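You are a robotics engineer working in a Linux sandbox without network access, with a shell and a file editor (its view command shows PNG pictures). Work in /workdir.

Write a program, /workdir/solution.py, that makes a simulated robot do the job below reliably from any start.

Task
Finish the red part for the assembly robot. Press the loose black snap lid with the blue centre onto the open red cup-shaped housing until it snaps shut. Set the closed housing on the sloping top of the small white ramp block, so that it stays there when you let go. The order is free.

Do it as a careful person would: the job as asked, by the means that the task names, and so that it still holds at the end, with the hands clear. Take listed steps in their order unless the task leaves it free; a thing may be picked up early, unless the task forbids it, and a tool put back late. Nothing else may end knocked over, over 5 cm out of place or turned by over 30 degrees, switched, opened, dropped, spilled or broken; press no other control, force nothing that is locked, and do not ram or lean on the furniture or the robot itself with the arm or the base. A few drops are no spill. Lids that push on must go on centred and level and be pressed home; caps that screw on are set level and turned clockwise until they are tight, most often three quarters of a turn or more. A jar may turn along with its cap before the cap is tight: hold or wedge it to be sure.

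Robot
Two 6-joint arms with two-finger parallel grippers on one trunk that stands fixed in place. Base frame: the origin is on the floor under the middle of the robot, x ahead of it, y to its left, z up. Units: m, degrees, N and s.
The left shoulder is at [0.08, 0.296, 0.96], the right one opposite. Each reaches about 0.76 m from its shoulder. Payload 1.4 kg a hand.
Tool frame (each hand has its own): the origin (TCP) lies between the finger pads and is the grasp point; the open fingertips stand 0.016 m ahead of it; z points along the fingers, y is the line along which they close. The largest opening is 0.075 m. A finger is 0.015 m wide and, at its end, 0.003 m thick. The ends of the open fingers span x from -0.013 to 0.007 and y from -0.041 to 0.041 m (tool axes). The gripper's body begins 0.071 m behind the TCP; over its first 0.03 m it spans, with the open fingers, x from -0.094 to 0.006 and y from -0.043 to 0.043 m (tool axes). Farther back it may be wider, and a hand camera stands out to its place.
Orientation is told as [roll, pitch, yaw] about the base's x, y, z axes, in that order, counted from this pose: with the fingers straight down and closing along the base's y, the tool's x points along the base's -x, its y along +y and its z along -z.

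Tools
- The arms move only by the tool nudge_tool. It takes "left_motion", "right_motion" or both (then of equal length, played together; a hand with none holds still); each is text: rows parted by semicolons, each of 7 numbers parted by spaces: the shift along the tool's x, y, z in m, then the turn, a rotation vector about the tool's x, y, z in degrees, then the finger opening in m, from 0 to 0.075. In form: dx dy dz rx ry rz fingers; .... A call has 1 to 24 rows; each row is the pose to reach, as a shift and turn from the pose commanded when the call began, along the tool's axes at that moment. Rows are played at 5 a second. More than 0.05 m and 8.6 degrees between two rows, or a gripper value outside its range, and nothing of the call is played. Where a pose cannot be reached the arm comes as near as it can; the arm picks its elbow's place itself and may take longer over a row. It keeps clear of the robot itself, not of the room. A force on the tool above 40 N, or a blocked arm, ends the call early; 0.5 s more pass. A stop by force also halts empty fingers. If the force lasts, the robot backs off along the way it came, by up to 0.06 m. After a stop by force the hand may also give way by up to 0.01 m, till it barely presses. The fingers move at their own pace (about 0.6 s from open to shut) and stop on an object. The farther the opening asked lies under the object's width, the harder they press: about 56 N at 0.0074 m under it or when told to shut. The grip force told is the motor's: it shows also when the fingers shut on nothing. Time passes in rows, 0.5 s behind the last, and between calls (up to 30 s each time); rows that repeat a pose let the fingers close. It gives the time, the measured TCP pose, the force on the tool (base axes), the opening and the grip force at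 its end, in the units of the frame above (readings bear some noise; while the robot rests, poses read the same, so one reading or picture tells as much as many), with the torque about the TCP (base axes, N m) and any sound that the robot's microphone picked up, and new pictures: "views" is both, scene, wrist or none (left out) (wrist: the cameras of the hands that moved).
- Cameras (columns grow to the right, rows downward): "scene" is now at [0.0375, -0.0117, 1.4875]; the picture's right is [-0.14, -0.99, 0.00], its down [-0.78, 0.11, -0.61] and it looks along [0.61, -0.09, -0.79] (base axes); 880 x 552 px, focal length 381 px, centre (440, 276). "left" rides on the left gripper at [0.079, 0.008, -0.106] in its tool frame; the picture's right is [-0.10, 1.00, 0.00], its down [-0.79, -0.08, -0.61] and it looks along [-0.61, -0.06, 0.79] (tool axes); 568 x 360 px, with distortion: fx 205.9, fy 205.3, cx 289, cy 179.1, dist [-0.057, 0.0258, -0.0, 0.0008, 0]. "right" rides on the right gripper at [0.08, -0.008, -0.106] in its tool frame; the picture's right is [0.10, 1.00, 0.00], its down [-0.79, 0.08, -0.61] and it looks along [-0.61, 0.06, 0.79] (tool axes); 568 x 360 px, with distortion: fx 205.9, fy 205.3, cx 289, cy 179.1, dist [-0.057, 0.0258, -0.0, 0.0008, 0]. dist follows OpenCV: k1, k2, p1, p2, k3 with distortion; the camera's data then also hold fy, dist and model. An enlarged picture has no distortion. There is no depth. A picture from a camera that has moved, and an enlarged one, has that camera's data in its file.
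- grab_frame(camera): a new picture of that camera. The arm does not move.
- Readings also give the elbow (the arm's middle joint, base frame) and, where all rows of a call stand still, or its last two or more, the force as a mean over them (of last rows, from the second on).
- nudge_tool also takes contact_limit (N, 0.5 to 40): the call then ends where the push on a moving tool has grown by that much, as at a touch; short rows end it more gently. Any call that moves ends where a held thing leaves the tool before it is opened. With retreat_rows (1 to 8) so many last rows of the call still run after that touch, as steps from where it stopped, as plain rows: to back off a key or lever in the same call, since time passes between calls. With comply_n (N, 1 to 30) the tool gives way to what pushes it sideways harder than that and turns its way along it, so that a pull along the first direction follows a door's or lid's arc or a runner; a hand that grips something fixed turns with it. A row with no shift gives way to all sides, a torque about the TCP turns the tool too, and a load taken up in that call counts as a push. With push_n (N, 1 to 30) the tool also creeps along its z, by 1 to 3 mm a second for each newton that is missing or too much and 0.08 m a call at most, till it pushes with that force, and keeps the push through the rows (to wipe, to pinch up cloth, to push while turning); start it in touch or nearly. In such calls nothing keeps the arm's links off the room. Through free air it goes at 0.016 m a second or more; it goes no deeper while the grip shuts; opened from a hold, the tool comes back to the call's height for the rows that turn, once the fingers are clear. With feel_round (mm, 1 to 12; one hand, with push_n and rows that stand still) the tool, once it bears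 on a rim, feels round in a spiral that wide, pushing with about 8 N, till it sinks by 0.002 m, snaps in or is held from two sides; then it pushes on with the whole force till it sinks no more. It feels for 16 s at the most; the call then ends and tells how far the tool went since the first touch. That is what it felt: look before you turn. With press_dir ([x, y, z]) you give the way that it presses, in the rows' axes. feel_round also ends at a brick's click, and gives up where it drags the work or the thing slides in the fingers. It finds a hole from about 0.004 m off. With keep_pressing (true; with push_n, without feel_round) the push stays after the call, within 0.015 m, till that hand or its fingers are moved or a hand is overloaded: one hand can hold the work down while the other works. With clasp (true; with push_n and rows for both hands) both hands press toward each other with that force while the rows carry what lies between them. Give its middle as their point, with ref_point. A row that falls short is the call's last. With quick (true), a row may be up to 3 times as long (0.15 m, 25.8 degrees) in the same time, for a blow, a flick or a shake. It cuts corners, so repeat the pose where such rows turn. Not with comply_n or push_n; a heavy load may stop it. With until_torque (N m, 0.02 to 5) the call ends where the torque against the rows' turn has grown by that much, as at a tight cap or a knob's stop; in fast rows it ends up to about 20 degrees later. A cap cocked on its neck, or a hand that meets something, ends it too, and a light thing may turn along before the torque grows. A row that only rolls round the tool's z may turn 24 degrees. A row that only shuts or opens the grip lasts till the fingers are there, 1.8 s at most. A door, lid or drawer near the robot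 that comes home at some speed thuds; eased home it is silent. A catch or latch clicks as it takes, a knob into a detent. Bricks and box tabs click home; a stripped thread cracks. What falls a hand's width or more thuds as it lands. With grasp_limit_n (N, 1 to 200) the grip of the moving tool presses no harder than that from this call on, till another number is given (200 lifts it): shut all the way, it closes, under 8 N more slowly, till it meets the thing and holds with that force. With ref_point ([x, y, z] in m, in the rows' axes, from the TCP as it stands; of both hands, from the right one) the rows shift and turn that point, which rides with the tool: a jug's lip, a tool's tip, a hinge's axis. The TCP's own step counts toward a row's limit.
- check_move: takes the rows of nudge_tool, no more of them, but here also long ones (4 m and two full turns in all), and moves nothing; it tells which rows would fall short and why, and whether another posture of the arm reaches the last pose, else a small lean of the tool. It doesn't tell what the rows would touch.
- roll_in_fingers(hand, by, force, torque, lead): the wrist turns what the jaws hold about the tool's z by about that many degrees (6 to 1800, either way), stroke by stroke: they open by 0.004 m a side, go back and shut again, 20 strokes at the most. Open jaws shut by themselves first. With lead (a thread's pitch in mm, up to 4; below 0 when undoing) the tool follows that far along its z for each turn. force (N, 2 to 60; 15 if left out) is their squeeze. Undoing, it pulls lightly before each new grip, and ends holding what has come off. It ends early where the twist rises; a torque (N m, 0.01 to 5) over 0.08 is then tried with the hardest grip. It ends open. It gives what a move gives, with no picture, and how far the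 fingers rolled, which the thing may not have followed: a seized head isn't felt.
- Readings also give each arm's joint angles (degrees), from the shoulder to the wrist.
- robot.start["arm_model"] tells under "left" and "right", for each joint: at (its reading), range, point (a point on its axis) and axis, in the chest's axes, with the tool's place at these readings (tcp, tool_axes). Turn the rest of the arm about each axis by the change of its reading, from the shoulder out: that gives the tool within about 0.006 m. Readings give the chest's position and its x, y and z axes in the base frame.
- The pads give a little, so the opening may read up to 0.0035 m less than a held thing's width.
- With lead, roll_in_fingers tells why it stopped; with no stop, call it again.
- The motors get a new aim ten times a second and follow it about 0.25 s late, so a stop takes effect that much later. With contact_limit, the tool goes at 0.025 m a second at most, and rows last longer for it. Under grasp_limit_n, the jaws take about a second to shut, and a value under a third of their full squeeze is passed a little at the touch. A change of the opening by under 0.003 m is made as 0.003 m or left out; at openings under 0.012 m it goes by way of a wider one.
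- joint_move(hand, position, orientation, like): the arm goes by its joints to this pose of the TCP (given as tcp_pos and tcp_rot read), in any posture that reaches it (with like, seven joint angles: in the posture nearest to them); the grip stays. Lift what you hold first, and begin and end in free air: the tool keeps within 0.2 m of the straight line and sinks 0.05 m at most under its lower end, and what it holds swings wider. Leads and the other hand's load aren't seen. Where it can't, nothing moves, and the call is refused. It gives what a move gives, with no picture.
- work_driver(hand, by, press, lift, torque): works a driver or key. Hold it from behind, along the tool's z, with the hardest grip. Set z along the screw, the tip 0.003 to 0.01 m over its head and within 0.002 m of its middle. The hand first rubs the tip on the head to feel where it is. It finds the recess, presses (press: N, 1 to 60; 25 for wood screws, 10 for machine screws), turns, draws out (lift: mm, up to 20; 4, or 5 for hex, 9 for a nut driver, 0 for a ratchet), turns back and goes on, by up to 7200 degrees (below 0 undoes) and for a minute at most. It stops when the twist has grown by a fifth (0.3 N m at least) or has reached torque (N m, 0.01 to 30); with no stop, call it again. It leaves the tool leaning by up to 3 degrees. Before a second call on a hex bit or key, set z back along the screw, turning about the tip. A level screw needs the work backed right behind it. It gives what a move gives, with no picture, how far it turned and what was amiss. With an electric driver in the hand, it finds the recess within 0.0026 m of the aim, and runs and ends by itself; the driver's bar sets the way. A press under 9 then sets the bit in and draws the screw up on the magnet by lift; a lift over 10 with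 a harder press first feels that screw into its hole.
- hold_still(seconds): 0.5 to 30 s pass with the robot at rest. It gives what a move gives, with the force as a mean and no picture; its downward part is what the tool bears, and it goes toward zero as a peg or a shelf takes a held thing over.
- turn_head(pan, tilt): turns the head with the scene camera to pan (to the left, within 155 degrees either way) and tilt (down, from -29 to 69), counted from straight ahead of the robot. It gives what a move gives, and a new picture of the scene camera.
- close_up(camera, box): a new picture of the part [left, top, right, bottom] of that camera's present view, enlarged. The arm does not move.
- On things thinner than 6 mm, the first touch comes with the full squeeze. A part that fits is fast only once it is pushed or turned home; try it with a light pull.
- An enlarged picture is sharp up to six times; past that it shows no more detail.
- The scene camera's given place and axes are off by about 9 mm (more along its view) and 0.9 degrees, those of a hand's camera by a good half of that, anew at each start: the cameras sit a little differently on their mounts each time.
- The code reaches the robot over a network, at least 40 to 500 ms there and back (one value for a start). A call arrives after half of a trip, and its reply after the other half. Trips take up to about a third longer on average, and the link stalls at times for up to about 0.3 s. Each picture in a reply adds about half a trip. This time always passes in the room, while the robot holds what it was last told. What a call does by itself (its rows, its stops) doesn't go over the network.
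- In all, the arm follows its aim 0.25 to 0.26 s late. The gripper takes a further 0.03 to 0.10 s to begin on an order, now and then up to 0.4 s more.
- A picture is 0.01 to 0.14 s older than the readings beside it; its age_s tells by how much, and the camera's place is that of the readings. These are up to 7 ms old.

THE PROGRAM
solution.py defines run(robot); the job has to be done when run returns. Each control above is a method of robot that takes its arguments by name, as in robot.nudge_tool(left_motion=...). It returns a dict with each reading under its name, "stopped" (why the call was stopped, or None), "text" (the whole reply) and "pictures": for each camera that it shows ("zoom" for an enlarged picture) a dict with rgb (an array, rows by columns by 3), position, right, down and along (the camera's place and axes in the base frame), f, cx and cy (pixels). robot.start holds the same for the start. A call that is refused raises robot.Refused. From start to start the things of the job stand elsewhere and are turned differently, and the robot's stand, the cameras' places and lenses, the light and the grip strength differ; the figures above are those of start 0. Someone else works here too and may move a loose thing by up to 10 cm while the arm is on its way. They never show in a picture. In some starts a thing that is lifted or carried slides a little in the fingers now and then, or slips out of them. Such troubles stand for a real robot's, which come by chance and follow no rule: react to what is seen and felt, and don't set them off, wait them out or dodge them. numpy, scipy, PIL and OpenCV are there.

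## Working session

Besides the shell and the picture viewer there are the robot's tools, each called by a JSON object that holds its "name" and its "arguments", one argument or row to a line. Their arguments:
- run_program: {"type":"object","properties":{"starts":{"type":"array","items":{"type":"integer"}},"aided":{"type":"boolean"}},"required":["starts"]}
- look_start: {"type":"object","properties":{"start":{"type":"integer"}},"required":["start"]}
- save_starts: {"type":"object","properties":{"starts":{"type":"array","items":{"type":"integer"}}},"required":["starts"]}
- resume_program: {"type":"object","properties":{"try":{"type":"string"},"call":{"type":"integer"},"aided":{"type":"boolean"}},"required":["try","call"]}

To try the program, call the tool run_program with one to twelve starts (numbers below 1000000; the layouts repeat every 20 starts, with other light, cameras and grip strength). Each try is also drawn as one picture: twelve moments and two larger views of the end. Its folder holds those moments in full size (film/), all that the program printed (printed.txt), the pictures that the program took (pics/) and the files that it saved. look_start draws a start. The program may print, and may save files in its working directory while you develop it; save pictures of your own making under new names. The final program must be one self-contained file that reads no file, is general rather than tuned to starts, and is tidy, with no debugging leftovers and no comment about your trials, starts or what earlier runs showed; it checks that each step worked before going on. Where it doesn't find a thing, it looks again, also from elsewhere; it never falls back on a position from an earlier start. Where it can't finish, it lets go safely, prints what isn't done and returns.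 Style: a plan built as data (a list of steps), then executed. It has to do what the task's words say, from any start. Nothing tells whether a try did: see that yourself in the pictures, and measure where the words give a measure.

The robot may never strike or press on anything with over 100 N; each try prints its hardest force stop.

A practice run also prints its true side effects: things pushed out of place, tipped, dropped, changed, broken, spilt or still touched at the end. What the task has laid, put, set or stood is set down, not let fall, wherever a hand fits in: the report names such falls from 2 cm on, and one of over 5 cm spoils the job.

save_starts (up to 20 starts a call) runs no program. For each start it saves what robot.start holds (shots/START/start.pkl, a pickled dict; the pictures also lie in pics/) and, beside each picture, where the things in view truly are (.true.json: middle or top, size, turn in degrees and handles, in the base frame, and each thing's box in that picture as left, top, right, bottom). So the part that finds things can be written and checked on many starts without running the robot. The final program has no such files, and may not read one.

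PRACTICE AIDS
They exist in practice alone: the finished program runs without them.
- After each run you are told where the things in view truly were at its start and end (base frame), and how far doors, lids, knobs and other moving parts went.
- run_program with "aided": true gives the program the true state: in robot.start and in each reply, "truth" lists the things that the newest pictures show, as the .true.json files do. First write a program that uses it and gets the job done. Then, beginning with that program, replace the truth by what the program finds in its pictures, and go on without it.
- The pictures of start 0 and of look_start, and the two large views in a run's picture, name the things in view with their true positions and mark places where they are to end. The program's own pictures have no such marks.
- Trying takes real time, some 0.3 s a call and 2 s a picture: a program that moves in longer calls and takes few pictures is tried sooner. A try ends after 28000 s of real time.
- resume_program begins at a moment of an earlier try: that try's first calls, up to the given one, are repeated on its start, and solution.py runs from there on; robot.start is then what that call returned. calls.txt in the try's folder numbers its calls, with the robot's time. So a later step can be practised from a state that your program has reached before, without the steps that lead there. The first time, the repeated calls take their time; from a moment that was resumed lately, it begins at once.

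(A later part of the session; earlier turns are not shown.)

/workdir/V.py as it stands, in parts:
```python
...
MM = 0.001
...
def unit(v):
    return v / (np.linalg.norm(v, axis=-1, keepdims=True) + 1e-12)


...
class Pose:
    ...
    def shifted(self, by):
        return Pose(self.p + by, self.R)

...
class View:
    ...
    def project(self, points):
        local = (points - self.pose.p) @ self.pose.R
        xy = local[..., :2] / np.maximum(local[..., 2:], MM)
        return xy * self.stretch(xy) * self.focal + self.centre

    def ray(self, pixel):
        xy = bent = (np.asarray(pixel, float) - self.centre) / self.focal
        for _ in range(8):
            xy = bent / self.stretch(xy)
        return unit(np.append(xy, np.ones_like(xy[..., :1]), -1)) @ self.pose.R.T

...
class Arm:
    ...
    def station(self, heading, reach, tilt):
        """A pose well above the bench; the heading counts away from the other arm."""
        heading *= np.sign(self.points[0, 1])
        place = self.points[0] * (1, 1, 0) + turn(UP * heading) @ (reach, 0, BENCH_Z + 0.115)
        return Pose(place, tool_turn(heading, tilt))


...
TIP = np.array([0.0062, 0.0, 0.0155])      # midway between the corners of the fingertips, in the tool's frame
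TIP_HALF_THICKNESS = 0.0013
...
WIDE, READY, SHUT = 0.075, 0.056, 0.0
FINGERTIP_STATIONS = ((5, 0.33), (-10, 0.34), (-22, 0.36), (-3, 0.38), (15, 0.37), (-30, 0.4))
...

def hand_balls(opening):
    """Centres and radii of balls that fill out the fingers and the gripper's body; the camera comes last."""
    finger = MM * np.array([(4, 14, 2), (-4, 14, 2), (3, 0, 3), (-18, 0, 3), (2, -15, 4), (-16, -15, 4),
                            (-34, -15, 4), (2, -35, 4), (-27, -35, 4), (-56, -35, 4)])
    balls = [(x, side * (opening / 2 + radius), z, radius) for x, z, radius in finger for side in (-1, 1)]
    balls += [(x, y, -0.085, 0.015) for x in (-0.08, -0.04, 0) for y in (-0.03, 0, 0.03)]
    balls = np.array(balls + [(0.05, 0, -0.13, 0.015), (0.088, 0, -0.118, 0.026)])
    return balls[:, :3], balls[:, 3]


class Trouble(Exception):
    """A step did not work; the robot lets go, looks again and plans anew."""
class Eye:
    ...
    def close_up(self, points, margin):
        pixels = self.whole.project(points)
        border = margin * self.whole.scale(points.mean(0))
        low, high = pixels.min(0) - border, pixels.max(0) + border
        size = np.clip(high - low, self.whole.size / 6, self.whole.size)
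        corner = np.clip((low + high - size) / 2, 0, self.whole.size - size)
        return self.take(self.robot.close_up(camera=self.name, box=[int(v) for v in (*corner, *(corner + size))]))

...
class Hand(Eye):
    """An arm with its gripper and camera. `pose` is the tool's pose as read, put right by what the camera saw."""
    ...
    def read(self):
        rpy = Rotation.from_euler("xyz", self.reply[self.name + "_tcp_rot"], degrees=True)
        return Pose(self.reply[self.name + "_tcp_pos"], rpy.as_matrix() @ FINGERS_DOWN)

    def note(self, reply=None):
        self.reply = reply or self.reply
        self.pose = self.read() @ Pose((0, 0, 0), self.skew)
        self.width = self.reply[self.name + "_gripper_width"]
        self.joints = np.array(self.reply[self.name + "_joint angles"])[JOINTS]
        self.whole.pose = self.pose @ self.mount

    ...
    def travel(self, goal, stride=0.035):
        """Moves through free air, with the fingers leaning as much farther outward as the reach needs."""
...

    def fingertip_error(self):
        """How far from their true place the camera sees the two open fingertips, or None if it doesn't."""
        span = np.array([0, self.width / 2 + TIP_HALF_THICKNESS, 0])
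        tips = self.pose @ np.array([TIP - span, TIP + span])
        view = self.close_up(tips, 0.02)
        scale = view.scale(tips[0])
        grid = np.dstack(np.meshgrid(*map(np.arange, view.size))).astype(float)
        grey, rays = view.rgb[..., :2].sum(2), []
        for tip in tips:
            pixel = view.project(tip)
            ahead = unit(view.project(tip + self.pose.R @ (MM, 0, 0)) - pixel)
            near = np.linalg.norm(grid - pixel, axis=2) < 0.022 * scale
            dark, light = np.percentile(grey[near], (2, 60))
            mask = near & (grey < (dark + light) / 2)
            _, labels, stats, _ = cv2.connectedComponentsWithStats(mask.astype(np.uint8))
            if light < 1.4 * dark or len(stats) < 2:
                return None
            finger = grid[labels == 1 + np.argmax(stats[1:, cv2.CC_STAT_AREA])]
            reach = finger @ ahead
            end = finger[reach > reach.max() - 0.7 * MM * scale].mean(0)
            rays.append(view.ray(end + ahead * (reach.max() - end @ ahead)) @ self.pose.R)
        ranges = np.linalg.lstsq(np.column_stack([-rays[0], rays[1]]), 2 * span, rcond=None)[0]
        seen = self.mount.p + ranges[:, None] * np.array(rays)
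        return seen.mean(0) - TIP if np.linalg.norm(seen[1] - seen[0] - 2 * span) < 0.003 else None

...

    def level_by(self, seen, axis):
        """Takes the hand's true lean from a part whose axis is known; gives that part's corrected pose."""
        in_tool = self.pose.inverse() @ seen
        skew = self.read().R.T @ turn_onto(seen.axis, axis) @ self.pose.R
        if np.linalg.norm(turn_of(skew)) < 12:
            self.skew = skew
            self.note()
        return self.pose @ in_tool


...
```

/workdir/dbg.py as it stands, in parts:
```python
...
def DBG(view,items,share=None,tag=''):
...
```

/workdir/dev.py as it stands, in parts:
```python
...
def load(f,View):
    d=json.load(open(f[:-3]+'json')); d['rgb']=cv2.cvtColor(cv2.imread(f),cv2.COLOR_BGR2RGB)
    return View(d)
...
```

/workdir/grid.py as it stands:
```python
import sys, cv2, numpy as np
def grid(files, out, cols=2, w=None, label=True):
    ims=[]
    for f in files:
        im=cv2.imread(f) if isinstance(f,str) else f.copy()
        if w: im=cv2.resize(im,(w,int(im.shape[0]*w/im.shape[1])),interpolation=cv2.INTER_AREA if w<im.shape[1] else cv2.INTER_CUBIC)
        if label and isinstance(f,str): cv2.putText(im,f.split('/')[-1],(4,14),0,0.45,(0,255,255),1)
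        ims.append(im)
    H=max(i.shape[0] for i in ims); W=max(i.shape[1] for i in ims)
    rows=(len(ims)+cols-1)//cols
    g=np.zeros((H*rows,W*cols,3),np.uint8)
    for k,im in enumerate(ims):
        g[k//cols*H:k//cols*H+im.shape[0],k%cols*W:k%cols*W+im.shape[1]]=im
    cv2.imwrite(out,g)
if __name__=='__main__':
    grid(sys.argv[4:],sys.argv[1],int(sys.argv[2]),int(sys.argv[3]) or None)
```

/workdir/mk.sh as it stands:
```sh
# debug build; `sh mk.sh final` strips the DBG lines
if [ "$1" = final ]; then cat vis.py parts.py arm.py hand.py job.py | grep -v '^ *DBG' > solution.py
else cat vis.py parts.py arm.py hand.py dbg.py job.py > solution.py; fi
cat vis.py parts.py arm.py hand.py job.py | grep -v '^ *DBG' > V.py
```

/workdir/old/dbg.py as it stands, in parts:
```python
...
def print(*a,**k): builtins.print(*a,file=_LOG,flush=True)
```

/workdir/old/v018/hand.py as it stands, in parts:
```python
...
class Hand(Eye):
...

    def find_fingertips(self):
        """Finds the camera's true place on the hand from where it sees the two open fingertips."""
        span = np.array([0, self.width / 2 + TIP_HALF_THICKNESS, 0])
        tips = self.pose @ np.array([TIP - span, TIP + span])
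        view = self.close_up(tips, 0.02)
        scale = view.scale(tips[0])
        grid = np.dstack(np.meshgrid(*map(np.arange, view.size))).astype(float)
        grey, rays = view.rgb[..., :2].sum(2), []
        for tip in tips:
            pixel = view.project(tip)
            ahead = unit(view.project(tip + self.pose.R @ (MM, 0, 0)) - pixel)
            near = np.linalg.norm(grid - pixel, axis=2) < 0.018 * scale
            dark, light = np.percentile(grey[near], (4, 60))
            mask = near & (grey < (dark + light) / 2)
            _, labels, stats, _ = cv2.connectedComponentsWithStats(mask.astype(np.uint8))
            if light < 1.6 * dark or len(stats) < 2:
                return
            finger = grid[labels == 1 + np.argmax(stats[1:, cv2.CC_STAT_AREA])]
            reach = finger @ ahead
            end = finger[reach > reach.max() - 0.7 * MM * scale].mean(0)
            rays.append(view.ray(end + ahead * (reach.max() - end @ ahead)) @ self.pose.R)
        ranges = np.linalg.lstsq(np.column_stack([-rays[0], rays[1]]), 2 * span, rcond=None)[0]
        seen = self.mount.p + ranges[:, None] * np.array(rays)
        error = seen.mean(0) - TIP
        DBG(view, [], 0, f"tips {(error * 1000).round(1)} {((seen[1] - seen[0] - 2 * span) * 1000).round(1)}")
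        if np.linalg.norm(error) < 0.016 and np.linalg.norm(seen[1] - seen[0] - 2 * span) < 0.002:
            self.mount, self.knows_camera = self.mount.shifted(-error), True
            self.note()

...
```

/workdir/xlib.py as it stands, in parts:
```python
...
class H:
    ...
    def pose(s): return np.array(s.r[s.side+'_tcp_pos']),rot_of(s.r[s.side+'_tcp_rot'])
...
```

View /workdir/runs/045_start371/film.png

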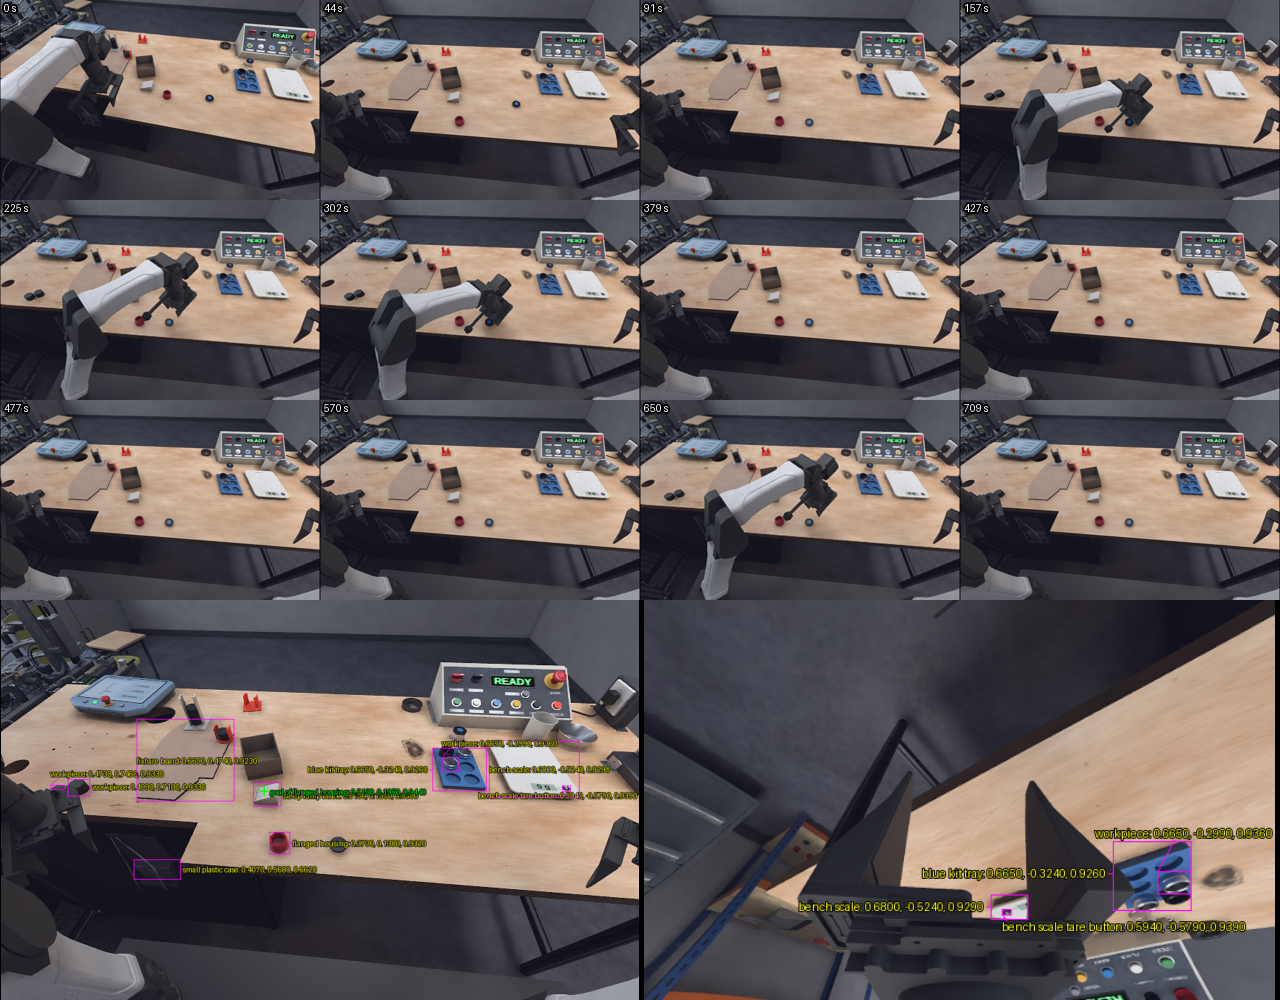

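```bash
cd /workdir; ls runs/045_start371 | head; ls runs/045_start371/pics | wc -l; head -70 runs/045_start371/calls.txt | cut -c1-170; cat strip.py
```

```text
calls.txt
film
film.png
pics
printed.txt
solution.py
648
1 1.9 s nudge_tool
2 3.1 s turn_head
3 3.4 s close_up
4 4.5 s close_up
5 5.7 s close_up
6 6.0 s close_up
7 6.3 s grab_frame
8 12.4 s nudge_tool
9 12.6 s close_up
10 14.0 s nudge_tool
11 14.1 s close_up
12 15.5 s nudge_tool
13 15.6 s close_up
14 17.4 s nudge_tool
15 17.5 s close_up
16 19.7 s nudge_tool
17 20.6 s nudge_tool
18 20.7 s close_up
19 21.1 s close_up
20 23.3 s nudge_tool
21 23.5 s close_up
22 25.4 s nudge_tool
23 25.6 s close_up
24 27.1 s nudge_tool
25 27.2 s close_up
26 29.2 s nudge_tool
27 33.5 s nudge_tool
28 39.0 s nudge_tool
29 41.6 s nudge_tool
30 42.5 s nudge_tool
31 43.7 s turn_head
32 43.9 s close_up
33 45.1 s close_up
34 46.3 s close_up
35 47.4 s close_up
36 47.7 s close_up
37 48.0 s grab_frame
38 54.2 s nudge_tool
39 54.4 s close_up
40 55.7 s nudge_tool
41 55.9 s close_up
42 57.6 s nudge_tool
43 57.8 s close_up
44 58.2 s close_up
45 60.0 s nudge_tool
46 60.1 s close_up
47 61.3 s nudge_tool
48 61.5 s close_up
49 62.7 s nudge_tool
50 62.8 s close_up
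51 64.5 s nudge_tool
52 64.6 s close_up
53 66.4 s nudge_tool
54 66.6 s close_up
55 69.3 s nudge_tool
56 69.5 s close_up
57 71.1 s nudge_tool
58 72.1 s nudge_tool
59 73.0 s nudge_tool
60 73.8 s nudge_tool
61 74.9 s nudge_tool
62 76.0 s nudge_tool
63 77.0 s nudge_tool
64 78.1 s nudge_tool
65 79.1 s nudge_tool
66 80.0 s nudge_tool
67 80.8 s nudge_tool
68 81.0 s close_up
69 82.3 s nudge_tool
70 83.8 s nudge_tool
import sys,glob,cv2
from grid import grid
d,a,b=sys.argv[1],int(sys.argv[2]),int(sys.argv[3]); ims=[]
for f in sorted(glob.glob(d+'/pics/*_zoom.png'),key=lambda f:int(f.split('/')[-1].split('_')[0])):
    n=int(f.split('/')[-1].split('_')[0])
    if a<=n<=b:
        im=cv2.rotate(cv2.imread(f),cv2.ROTATE_180); s=240/max(im.shape[:2]); im=cv2.resize(im,None,fx=s,fy=s,interpolation=cv2.INTER_AREA)
        cv2.putText(im,str(n),(4,16),0,0.5,(0,255,255),2); ims.append(im)
grid(ims,'view/a.png',6)
```

```bash
cd /workdir && python3 strip.py runs/045_start371 8 56 && ls runs/045_start371/pics | head -30 | tr '\n' ' '; cat runs/045_start371/pics/009_zoom.json
```

```text
000_left.json 000_left.png 000_right.json 000_right.png 000_scene.json 000_scene.png 002_scene.json 002_scene.png 003_zoom.json 003_zoom.png 004_zoom.json 004_zoom.png 005_zoom.json 005_zoom.png 006_zoom.json 006_zoom.png 007_scene.json 007_scene.png 010_zoom.json 010_zoom.png 012_zoom.json 012_zoom.png 014_zoom.json 014_zoom.png 016_zoom.json 016_zoom.png 020_zoom.json 020_zoom.png 021_zoom.json 021_zoom.png cat: runs/045_start371/pics/009_zoom.json: No such file or directory
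```

View /workdir/view/a.png

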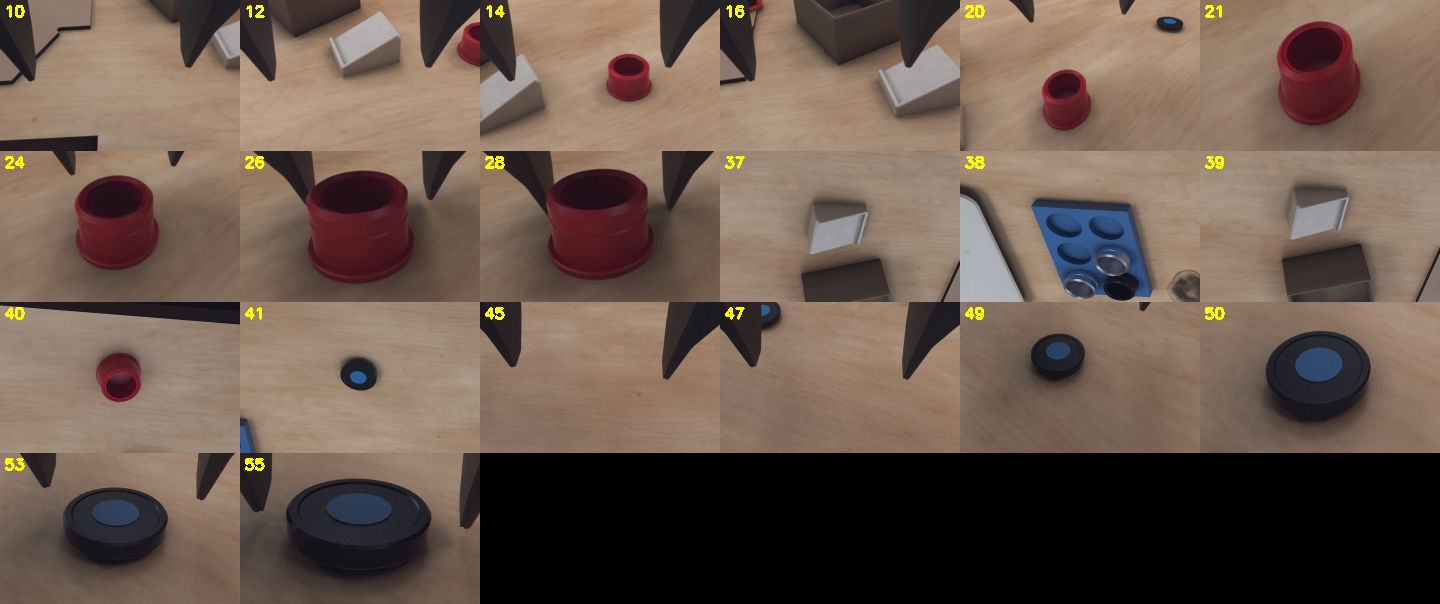

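```bash
cd /workdir && cat runs/045_start371/pics/010_zoom.json; echo; cat runs/045_start371/pics/000_left.json | head -c 900; echo; cat dev.py | head -40; grep -h " tips " runs/04[1-4]_*/log.txt | awk '{$1="";$2="";print}' | head -30
```

```text
{"position": [0.2945, 0.3294, 1.1286], "right": [0.023, 0.9997, 0.0074], "down": [0.7035, -0.0215, 0.7103], "along": [0.7102, -0.0111, -0.7039], "f": 679.0, "cx": 287.6, "cy": 259.6, "age_s": 0.113}
{"position": [0.2258, 0.3095, 1.1406], "right": [0.0986, 0.9951, 0.0023], "down": [0.7909, -0.0799, 0.6067], "along": [0.604, -0.058, -0.7949], "f": 205.9, "cx": 289.0, "cy": 179.1, "fy": 205.3, "dist": [-0.057, 0.0258, -0.0, 0.0008, 0], "model": "radial", "age_s": 0.096}
import json, cv2, numpy as np, glob
from grid import grid
np.set_printoptions(precision=4,suppress=True,linewidth=200)
def load(f,View):
    d=json.load(open(f[:-3]+'json')); d['rgb']=cv2.cvtColor(cv2.imread(f),cv2.COLOR_BGR2RGB)
    return View(d)
def draw(view,items,crop=None,up=1,gamma=0.7):
    im=cv2.cvtColor((255*(view.rgb/255)**gamma).astype(np.uint8),cv2.COLOR_RGB2BGR)
    im=cv2.resize(im,None,fx=up,fy=up,interpolation=cv2.INTER_CUBIC)
    allp=[]
    for shape,pose in items:
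        for f,pts,n in shape.edges(view,pose):
            uv=(view.project(pose@pts)+0.5)*up-0.5; allp.append(uv)
            for u,v in uv:
                if abs(u)<1e4 and abs(v)<1e4: cv2.circle(im,(int(round(u)),int(round(v))),1,(0,255,0),-1)
    if crop:
        a=np.vstack(allp); c=((a.min(0)+a.max(0))/2).astype(int)
        im=cv2.getRectSubPix(im,crop,(float(c[0]),float(c[1])))
    return im
def fits(run,View,Pose,shape=None):
    """yields (record, view) for the recorded fits of a run"""
    import pickle
    idx={int(cv2.imread(f).astype(np.int64).sum()):f for f in glob.glob(run+'/pics/*zoom.png')}
    fh=open(run+'/fits.pkl','rb')
    while True:
        try: r=pickle.load(fh)
        except EOFError: return
        if (shape is None or r['shape'] in shape) and r['call'] in idx:
            v=load(idx[r['call']],View); v.pose=Pose(*r['cam']); r['guess']=Pose(*r['guess']); r['pose']=Pose(*r['pose'])
            yield r,v
  tips [ 17.8 -7.9 -14.3] [-1.3 -0. -0.7] share 0
  tips [ 17.8 -7.9 -14.4] [-1.2 -0. -0.6] share 0
  tips [ 3.7 0.4 -3.6] [-0.2 -0. -0.1] share 0
  tips [ 3.7 0.4 -3.6] [-0.2 -0. -0.1] share 0
  tips [5.3 3.9 0.4] [-0.3 -0. -0.2] share 0
  tips [5.3 3.9 0.4] [-0.3 -0. -0.2] share 0
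  tips [18.5 3.7 -8.6] [ 9.8 -1.6 4.7] share 0
  tips [13.2 3.9 -9.5] [ 0.6 -0. 0.3] share 0
  tips [13.3 3.9 -9.6] [ 0.5 -0. 0.3] share 0
  tips [ 5.5 -2.5 -5.1] [ 0.5 -0. 0.3] share 0
  tips [ 5.3 -2.4 -4.8] [ 0.4 -0. 0.2] share 0
  tips [ 0. -2.8 -5.4] [-0.4 -0. -0.2] share 0
  tips [ 0. -2.8 -5.3] [-0.4 -0. -0.2] share 0
  tips [-0.2 -7.4 -0.5] [ 0.1 -0. 0. ] share 0
  tips [-0.1 -7.4 -0.6] [ 0.3 -0. 0.2] share 0
  tips [-0.9 -2.9 -1.5] [-0.2 -0. -0.1] share 0
  tips [-0.9 -2.9 -1.5] [-0.2 -0. -0.1] share 0
  tips [ 1.4 0.4 -2. ] [ 0.3 -0. 0.2] share 0
  tips [ 1.5 0.4 -2. ] [ 0.2 -0. 0.1] share 0
  tips [ 6.6 -8.6 -9.8] [ 0.6 -0. 0.4] share 0
  tips [ 6.6 -8.6 -9.8] [ 0.6 -0. 0.4] share 0
  tips [ 7.8 -2. -6.4] [ 0.1 -0. 0.1] share 0
  tips [ 7.8 -2. -6.4] [ 0.1 -0. 0.1] share 0
  tips [-0.9 -1.1 -0.8] [-0.3 -0. -0.2] share 0
  tips [-0.9 -1.1 -0.8] [-0.3 -0. -0.2] share 0
  tips [ 2.9 -3.8 -8.4] [-0.4 -0. -0.2] share 0
  tips [ 2.9 -3.8 -8.4] [-0.4 -0. -0.2] share 0
  tips [-4.2 9.6 10.8] [ 0.3 -0. 0.2] share 0
  tips [-4.2 9.6 10.8] [ 0.3 -0. 0.2] share 0
  tips [3.5 3.1 2.7] [-0.4 -0. -0.2] share 0
```

{"name": "save_starts", "arguments": {
  "starts": [371]
}}

```text
shots/371: start.pkl, pics/000_scene.true.json, pics/000_right.true.json, pics/000_left.true.json
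```

```bash
cd /workdir && export OMP_NUM_THREADS=1 && cat > t29.py <<'E'
import pickle,sys,glob
from V import *
import dev
from grid import grid
start=pickle.load(open('shots/371/start.pkl','rb'))
class R: pass
R.start=start
h=Hand(R,[],'left')
def err(view,rgb):
    view.pose=h.pose@h.mount
    span=np.array([0,0.075/2+TIP_HALF_THICKNESS,0]); tips=h.pose@np.array([TIP-span,TIP+span])
    scale=view.scale(tips[0])
    g=np.dstack(np.meshgrid(*map(np.arange,view.size))).astype(float)
    grey,rays=rgb[...,:2].sum(2),[]
    im=cv2.cvtColor(np.clip(rgb,0,255).astype(np.uint8),cv2.COLOR_RGB2BGR)
    for tip in tips:
        pixel=view.project(tip)
        ahead=unit(view.project(tip+h.pose.R@(MM,0,0))-pixel)
        near=np.linalg.norm(g-pixel,axis=2)<0.022*scale
        dark,light=np.percentile(grey[near],(2,60))
        mask=near&(grey<(dark+light)/2)
        _,labels,stats,_=cv2.connectedComponentsWithStats(mask.astype(np.uint8))
        if light<1.4*dark or len(stats)<2: return None,im
        finger=g[labels==1+np.argmax(stats[1:,cv2.CC_STAT_AREA])]
        reach=finger@ahead
        end=finger[reach>reach.max()-0.7*MM*scale].mean(0)
        e=end+ahead*(reach.max()-end@ahead)
        cv2.circle(im,tuple(int(v) for v in e),4,(0,255,0),1); cv2.circle(im,tuple(int(v) for v in pixel),3,(0,0,255),1)
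        rays.append(view.ray(e)@h.pose.R)
    ranges=np.linalg.lstsq(np.column_stack([-rays[0],rays[1]]),2*span,rcond=None)[0]
    seen=h.mount.p+ranges[:,None]*np.array(rays)
    return (((seen.mean(0)-TIP)*1000).round(1),((seen[1]-seen[0]-2*span)*1000).round(1)),im
ims=[];ims2=[];mx=0
for n in (10,12,14,16):
    v=dev.load(f'runs/045_start371/pics/{n:03d}_zoom.png',View); mx=np.maximum(mx,v.rgb)
    a,im=err(v,v.rgb); b,im2=err(v,mx); print(n,v.size,v.centre,a,b); ims.append(im); ims2.append(im2)
grid([cv2.resize(i,None,fx=.6,fy=.6,interpolation=cv2.INTER_AREA) for i in ims+ims2],'view/a.png',4)
E
python3 t29.py
```

```text
10 [568 357] [287.1 259.1] (array([ 11.8,  10.1, -18.4]), array([ 0.9, -0. ,  0.5])) (array([ 11.8,  10.1, -18.4]), array([ 0.9, -0. ,  0.5]))
12 [568 357] [287.1 259.1] (array([ 1.2,  4.1, -1.9]), array([ 0.1, -0. ,  0. ])) (array([ 1.2,  4.1, -1.9]), array([ 0.1, -0. ,  0. ]))
14 [568 357] [287.1 259.1] (array([13.4,  4. , -4.2]), array([16.7, -4.8,  8.4])) (array([ 1.2,  4.1, -1.9]), array([ 0.1, -0. ,  0. ]))
16 [568 357] [287.1 259.1] (array([ 11.7,  10.2, -18.7]), array([ 0.6, -0. ,  0.4])) (array([ 1.2,  4.1, -1.9]), array([ 0.1, -0. ,  0. ]))
```

View /workdir/view/a.png

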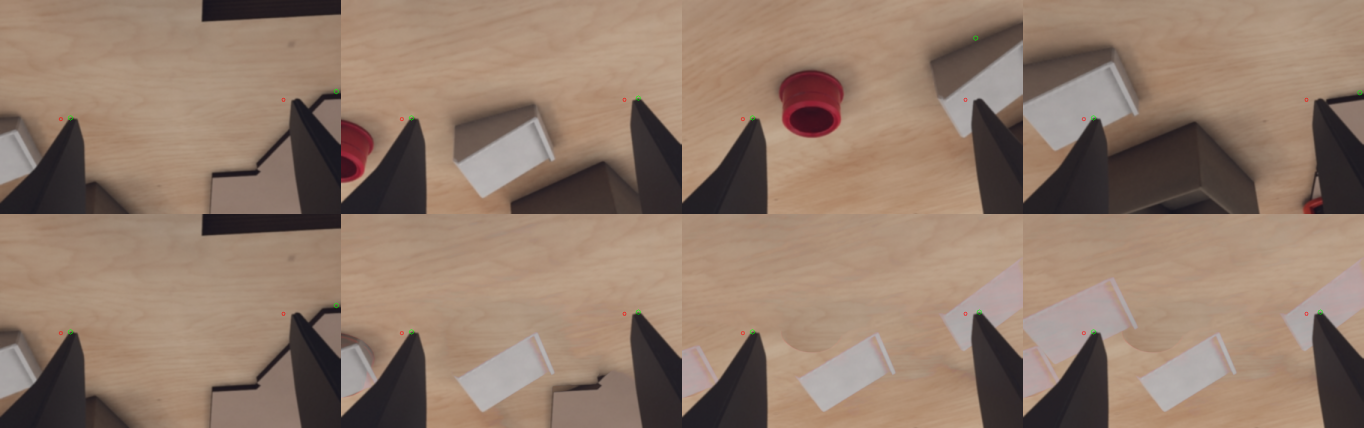

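```bash
cd /workdir && export OMP_NUM_THREADS=1 && python3 - <<'E'
s=open('hand.py').read()
a=s.index('    def fingertip_error(self):'); b=s.index('    def level_by(')
new='''    def fingertips(self, opening):
        span = np.array([0, opening / 2 + TIP_HALF_THICKNESS, 0])
        return np.array([TIP - span, TIP + span])

    def fingertip_error(self, view):
        """How far from their true place the view shows the two dark fingertips, or None if it doesn't."""
        tips = self.fingertips(self.width)
        scale = view.scale(self.pose @ tips[0])
        grid = np.dstack(np.meshgrid(*map(np.arange, view.size))).astype(float)
        grey, rays = view.rgb[..., :2].sum(2), []
        for tip in self.pose @ tips:
            pixel = view.project(tip)
            ahead = unit(view.project(tip + self.pose.R @ (MM, 0, 0)) - pixel)
            near = np.linalg.norm(grid - pixel, axis=2) < 0.022 * scale
            dark, light = np.percentile(grey[near], (2, 60))
            mask = near & (grey < (dark + light) / 2)
            _, labels, stats, _ = cv2.connectedComponentsWithStats(mask.astype(np.uint8))
            if light < 1.4 * dark or len(stats) < 2:
                return None
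            finger = grid[labels == 1 + np.argmax(stats[1:, cv2.CC_STAT_AREA])]
            reach = finger @ ahead
            end = finger[reach > reach.max() - 0.7 * MM * scale].mean(0)
            rays.append(view.ray(end + ahead * (reach.max() - end @ ahead)) @ self.pose.R)
        ranges = np.linalg.lstsq(np.column_stack([-rays[0], rays[1]]), tips[1] - tips[0], rcond=None)[0]
        errors = self.mount.p + ranges[:, None] * np.array(rays) - tips
        DBG(view, [], 0, f"tips {(errors.mean(0) * 1000).round(1)} {((errors[1] - errors[0]) * 1000).round(1)}")
        return errors.mean(0) if np.linalg.norm(errors[1] - errors[0]) < 0.003 else None

    def learn_camera(self):
        """Finds the camera's true place on the hand from where it sees the fingertips.

        They stay put in the picture as the hand moves, so in the brightest of several looks they alone are dark.
        """
        brightest, error = 0, None
        for looks, (heading, reach) in enumerate(FINGERTIP_STATIONS, 1):
            self.travel(self.arm.station(heading, reach, 0))
            view = self.close_up(self.pose @ self.fingertips(WIDE), 0.02)
            view.rgb = brightest = np.maximum(brightest, view.rgb)
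            earlier, error = error, self.fingertip_error(view)
            if looks >= 3 and earlier is not None and error is not None and np.linalg.norm(error - earlier) < MM:
                self.mount, self.knows_camera = self.mount.shifted(-error), True
                return self.note()
        raise Trouble(f"the {self.name} camera does not see the fingertips well")

'''
s=s[:a]+new+s[b:]
s=s.replace('''    def fingertips(self, opening):
        span = np.array([0, opening / 2 + TIP_HALF_THICKNESS, 0])
        return np.array([TIP - span, TIP + span])

''','')
s=s.replace('''def hand_balls(opening):''','''def fingertips(opening):
    span = np.array([0, opening / 2 + TIP_HALF_THICKNESS, 0])
    return np.array([TIP - span, TIP + span])


def hand_balls(opening):''')
s=s.replace('self.fingertips(','fingertips(')
open('hand.py','w').write(s)
E
sh mk.sh
cat > t30.py <<'E'
# composite vs single looks on the fingertip pictures of earlier runs
import pickle,sys,glob,re,json
from V import *
import dev
start=pickle.load(open('shots/371/start.pkl','rb'))
class R: pass
R.start=start
hands={s:Hand(R,[],s) for s in ('left','right')}
rows=[]
for d in sorted(glob.glob('runs/04[1-5]_*')+glob.glob('runs/039_*')):
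    groups={}
    for f in sorted(glob.glob(d+'/pics/*_zoom.json'))[:140]:
        j=json.load(open(f))
        if abs(j['along'][2]+0.79)<0.12 and 1.11<j['position'][2]<1.16 and j['position'][0]<0.38 and 500<j['f']<900:
            groups.setdefault((j['position'][1]>0,j['f'],j['cx'],j['cy']),[]).append(f[:-4]+'png')
    for k,fs in groups.items():
        if len(fs)<2: continue
        h=hands['left' if k[0] else 'right']; mx=0; out=[]
        for f in fs:
            v=dev.load(f,View); v.pose=h.pose@h.mount; s=h.fingertip_error(v); v.rgb=mx=np.maximum(mx,v.rgb); c=h.fingertip_error(v)
            out.append((s,c))
        s,c=out[-1]
        bad=sum(o[0] is None or c is None or np.linalg.norm(o[0]-c)>0.001 for o in out)
        rows.append((d[5:],h.name,len(fs),bad,None if s is None or c is None else round(1000*np.linalg.norm(s-c),2)))
        if bad or rows[-1][4]>0.4: print(rows[-1],[None if o[1] is None else (o[1]*1000).round(1).tolist() for o in out],flush=True)
print(len(rows),np.percentile([r[4] for r in rows if r[4] is not None],(50,90,99)))
E
python3 t30.py
```

```text
('039_start306', 'left', 2, np.int64(2), np.float64(25.13)) [None, [6.4, 3.7, -10.4]]
('039_start307', 'left', 2, np.int64(1), np.float64(0.0)) [[3.8, -0.2, -5.8], [-0.5, -3.3, 2.2]]
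('039_start311', 'left', 2, np.int64(1), np.float64(0.06)) [[14.2, 10.2, -17.5], [2.5, 2.9, 3.8]]
('041_start320', 'left', 2, np.int64(1), np.float64(0.07)) [None, [13.3, 3.9, -9.0]]
('042_start106', 'left', 2, np.int64(2), np.float64(28.92)) [None, [8.3, 4.7, -4.3]]
('042_start151', 'left', 2, np.int64(1), np.float64(0.05)) [[16.0, 8.9, -21.2], [7.3, 3.3, -6.5]]
('042_start260', 'left', 2, np.int64(1), np.float64(0.1)) [None, [-2.6, 1.6, -7.9]]
('043_start340', 'left', 2, np.int64(1), np.float64(0.02)) [None, [-0.4, -1.0, -4.3]]
('043_start342', 'left', 2, np.int64(1), np.float64(0.0)) [None, [-6.5, -1.5, -0.8]]
('043_start346', 'left', 2, np.int64(2), np.float64(23.15)) [None, [1.9, 0.5, -10.2]]
('043_start349', 'left', 2, np.int64(1), None) [[-2.3, 4.8, 1.5], [-2.3, 4.8, 1.5]]
('044_start358', 'left', 2, np.int64(0), np.float64(0.8)) [[4.6, 3.7, -5.0], [4.6, 3.7, -5.0]]
('044_start360', 'left', 2, np.int64(1), np.float64(0.04)) [None, [2.4, 0.2, -1.0]]
('044_start364', 'left', 2, np.int64(1), np.float64(1.24)) [[8.3, 0.8, -15.5], [8.3, 0.8, -15.4]]
('045_start366', 'left', 2, np.int64(2), np.float64(32.15)) [None, [-5.3, 0.1, 4.7]]
('045_start367', 'left', 2, np.int64(1), np.float64(0.05)) [[1.7, 0.3, -7.5], [0.9, -0.3, -6.1]]
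('045_start369', 'left', 2, np.int64(1), np.float64(3.37)) [[0.3, -4.0, -1.0], [0.3, -4.0, -1.0]]
('045_start371', 'left', 2, np.int64(1), np.float64(0.04)) [[11.8, 10.1, -18.4], [1.2, 4.1, -1.9]]
124 [ 0.05    0.14   28.0862]
```

```bash
cd /workdir && export OMP_NUM_THREADS=1 && sed -i "s/abs(j\['along'\]\[2\]+0.79)<0.12 and 1.11<j\['position'\]\[2\]<1.16 and j\['position'\]\[0\]<0.38/abs(j['along'][2]+0.75)<0.2 and 1.09<j['position'][2]<1.17 and j['position'][0]<0.42/; s/(j\['position'\]\[1\]>0,/(j['position'][1]>0.02,/" t30.py && for n in 010 012 014 016; do cat runs/045_start371/pics/${n}_zoom.json; echo; done; python3 t30.py
```

```text
{"position": [0.2945, 0.3294, 1.1286], "right": [0.023, 0.9997, 0.0074], "down": [0.7035, -0.0215, 0.7103], "along": [0.7102, -0.0111, -0.7039], "f": 679.0, "cx": 287.6, "cy": 259.6, "age_s": 0.113}
{"position": [0.3006, 0.2646, 1.1275], "right": [0.2777, 0.9605, 0.015], "down": [0.6705, -0.2049, 0.713], "along": [0.688, -0.188, -0.701], "f": 679.0, "cx": 287.6, "cy": 259.6, "age_s": 0.106}
{"position": [0.3047, 0.2086, 1.1228], "right": [0.4568, 0.8893, 0.0208], "down": [0.5593, -0.3054, 0.7706], "along": [0.6917, -0.3404, -0.637], "f": 679.0, "cx": 287.6, "cy": 259.6, "age_s": 0.102}
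{"position": [0.3356, 0.2952, 1.1247], "right": [0.1477, 0.9888, 0.0252], "down": [0.638, -0.1147, 0.7615], "along": [0.7558, -0.0964, -0.6478], "f": 679.0, "cx": 287.6, "cy": 259.6, "age_s": 0.108}
('039_start306', 'left', 4, np.int64(2), np.float64(0.0)) [None, [6.4, 3.7, -10.4], [6.4, 3.7, -10.4], [6.4, 3.7, -10.4]]
('039_start307', 'left', 3, np.int64(1), np.float64(0.0)) [[3.8, -0.2, -5.8], [-0.5, -3.3, 2.2], [-0.5, -3.3, 2.2]]
('039_start311', 'left', 3, np.int64(1), np.float64(0.24)) [[14.2, 10.2, -17.5], [2.5, 2.9, 3.8], [2.6, 2.9, 3.7]]
('041_start320', 'left', 3, np.int64(1), np.float64(0.19)) [None, [13.3, 3.9, -9.0], [13.3, 3.9, -9.0]]
('042_start106', 'left', 4, np.int64(2), np.float64(0.06)) [None, [8.3, 4.7, -4.3], [8.3, 4.7, -4.3], [8.3, 4.7, -4.3]]
('042_start151', 'left', 3, np.int64(1), np.float64(0.07)) [[16.0, 8.9, -21.2], [7.3, 3.3, -6.5], [7.3, 3.3, -6.4]]
('042_start260', 'left', 3, np.int64(1), np.float64(0.03)) [None, [-2.6, 1.6, -7.9], [-2.5, 1.5, -8.0]]
('043_start340', 'left', 3, np.int64(1), np.float64(0.0)) [None, [-0.4, -1.0, -4.3], [-0.4, -1.0, -4.3]]
('043_start342', 'left', 3, np.int64(1), np.float64(0.05)) [None, [-6.5, -1.5, -0.8], [-6.5, -1.5, -0.8]]
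('043_start346', 'left', 4, np.int64(2), np.float64(0.0)) [None, [1.9, 0.5, -10.2], [1.9, 0.5, -10.2], [2.0, 0.5, -10.2]]
('043_start349', 'left', 3, np.int64(1), np.float64(0.07)) [[-2.3, 4.8, 1.5], [-2.3, 4.8, 1.5], [-2.3, 4.8, 1.5]]
('044_start358', 'left', 2, np.int64(0), np.float64(0.8)) [[4.6, 3.7, -5.0], [4.6, 3.7, -5.0]]
('044_start360', 'left', 3, np.int64(1), np.float64(0.0)) [None, [2.4, 0.2, -1.0], [2.4, 0.2, -1.0]]
('044_start364', 'left', 2, np.int64(1), np.float64(1.24)) [[8.3, 0.8, -15.5], [8.3, 0.8, -15.4]]
('045_start366', 'left', 4, np.int64(2), np.float64(0.14)) [None, [-5.3, 0.1, 4.7], [-5.3, 0.1, 4.7], [-5.3, 0.1, 4.7]]
('045_start367', 'left', 3, np.int64(1), np.float64(0.05)) [[1.7, 0.3, -7.5], [0.9, -0.3, -6.1], [1.0, -0.3, -6.1]]
('045_start369', 'left', 3, np.int64(1), np.float64(0.04)) [[0.3, -4.0, -1.0], [0.3, -4.0, -1.0], [0.3, -4.0, -1.0]]
('045_start371', 'left', 4, np.int64(3), np.float64(20.66)) [[11.8, 10.1, -18.4], [1.2, 4.1, -1.9], [1.2, 4.1, -1.9], [1.2, 4.1, -1.9]]
124 [0.05   0.14   1.1388]
```

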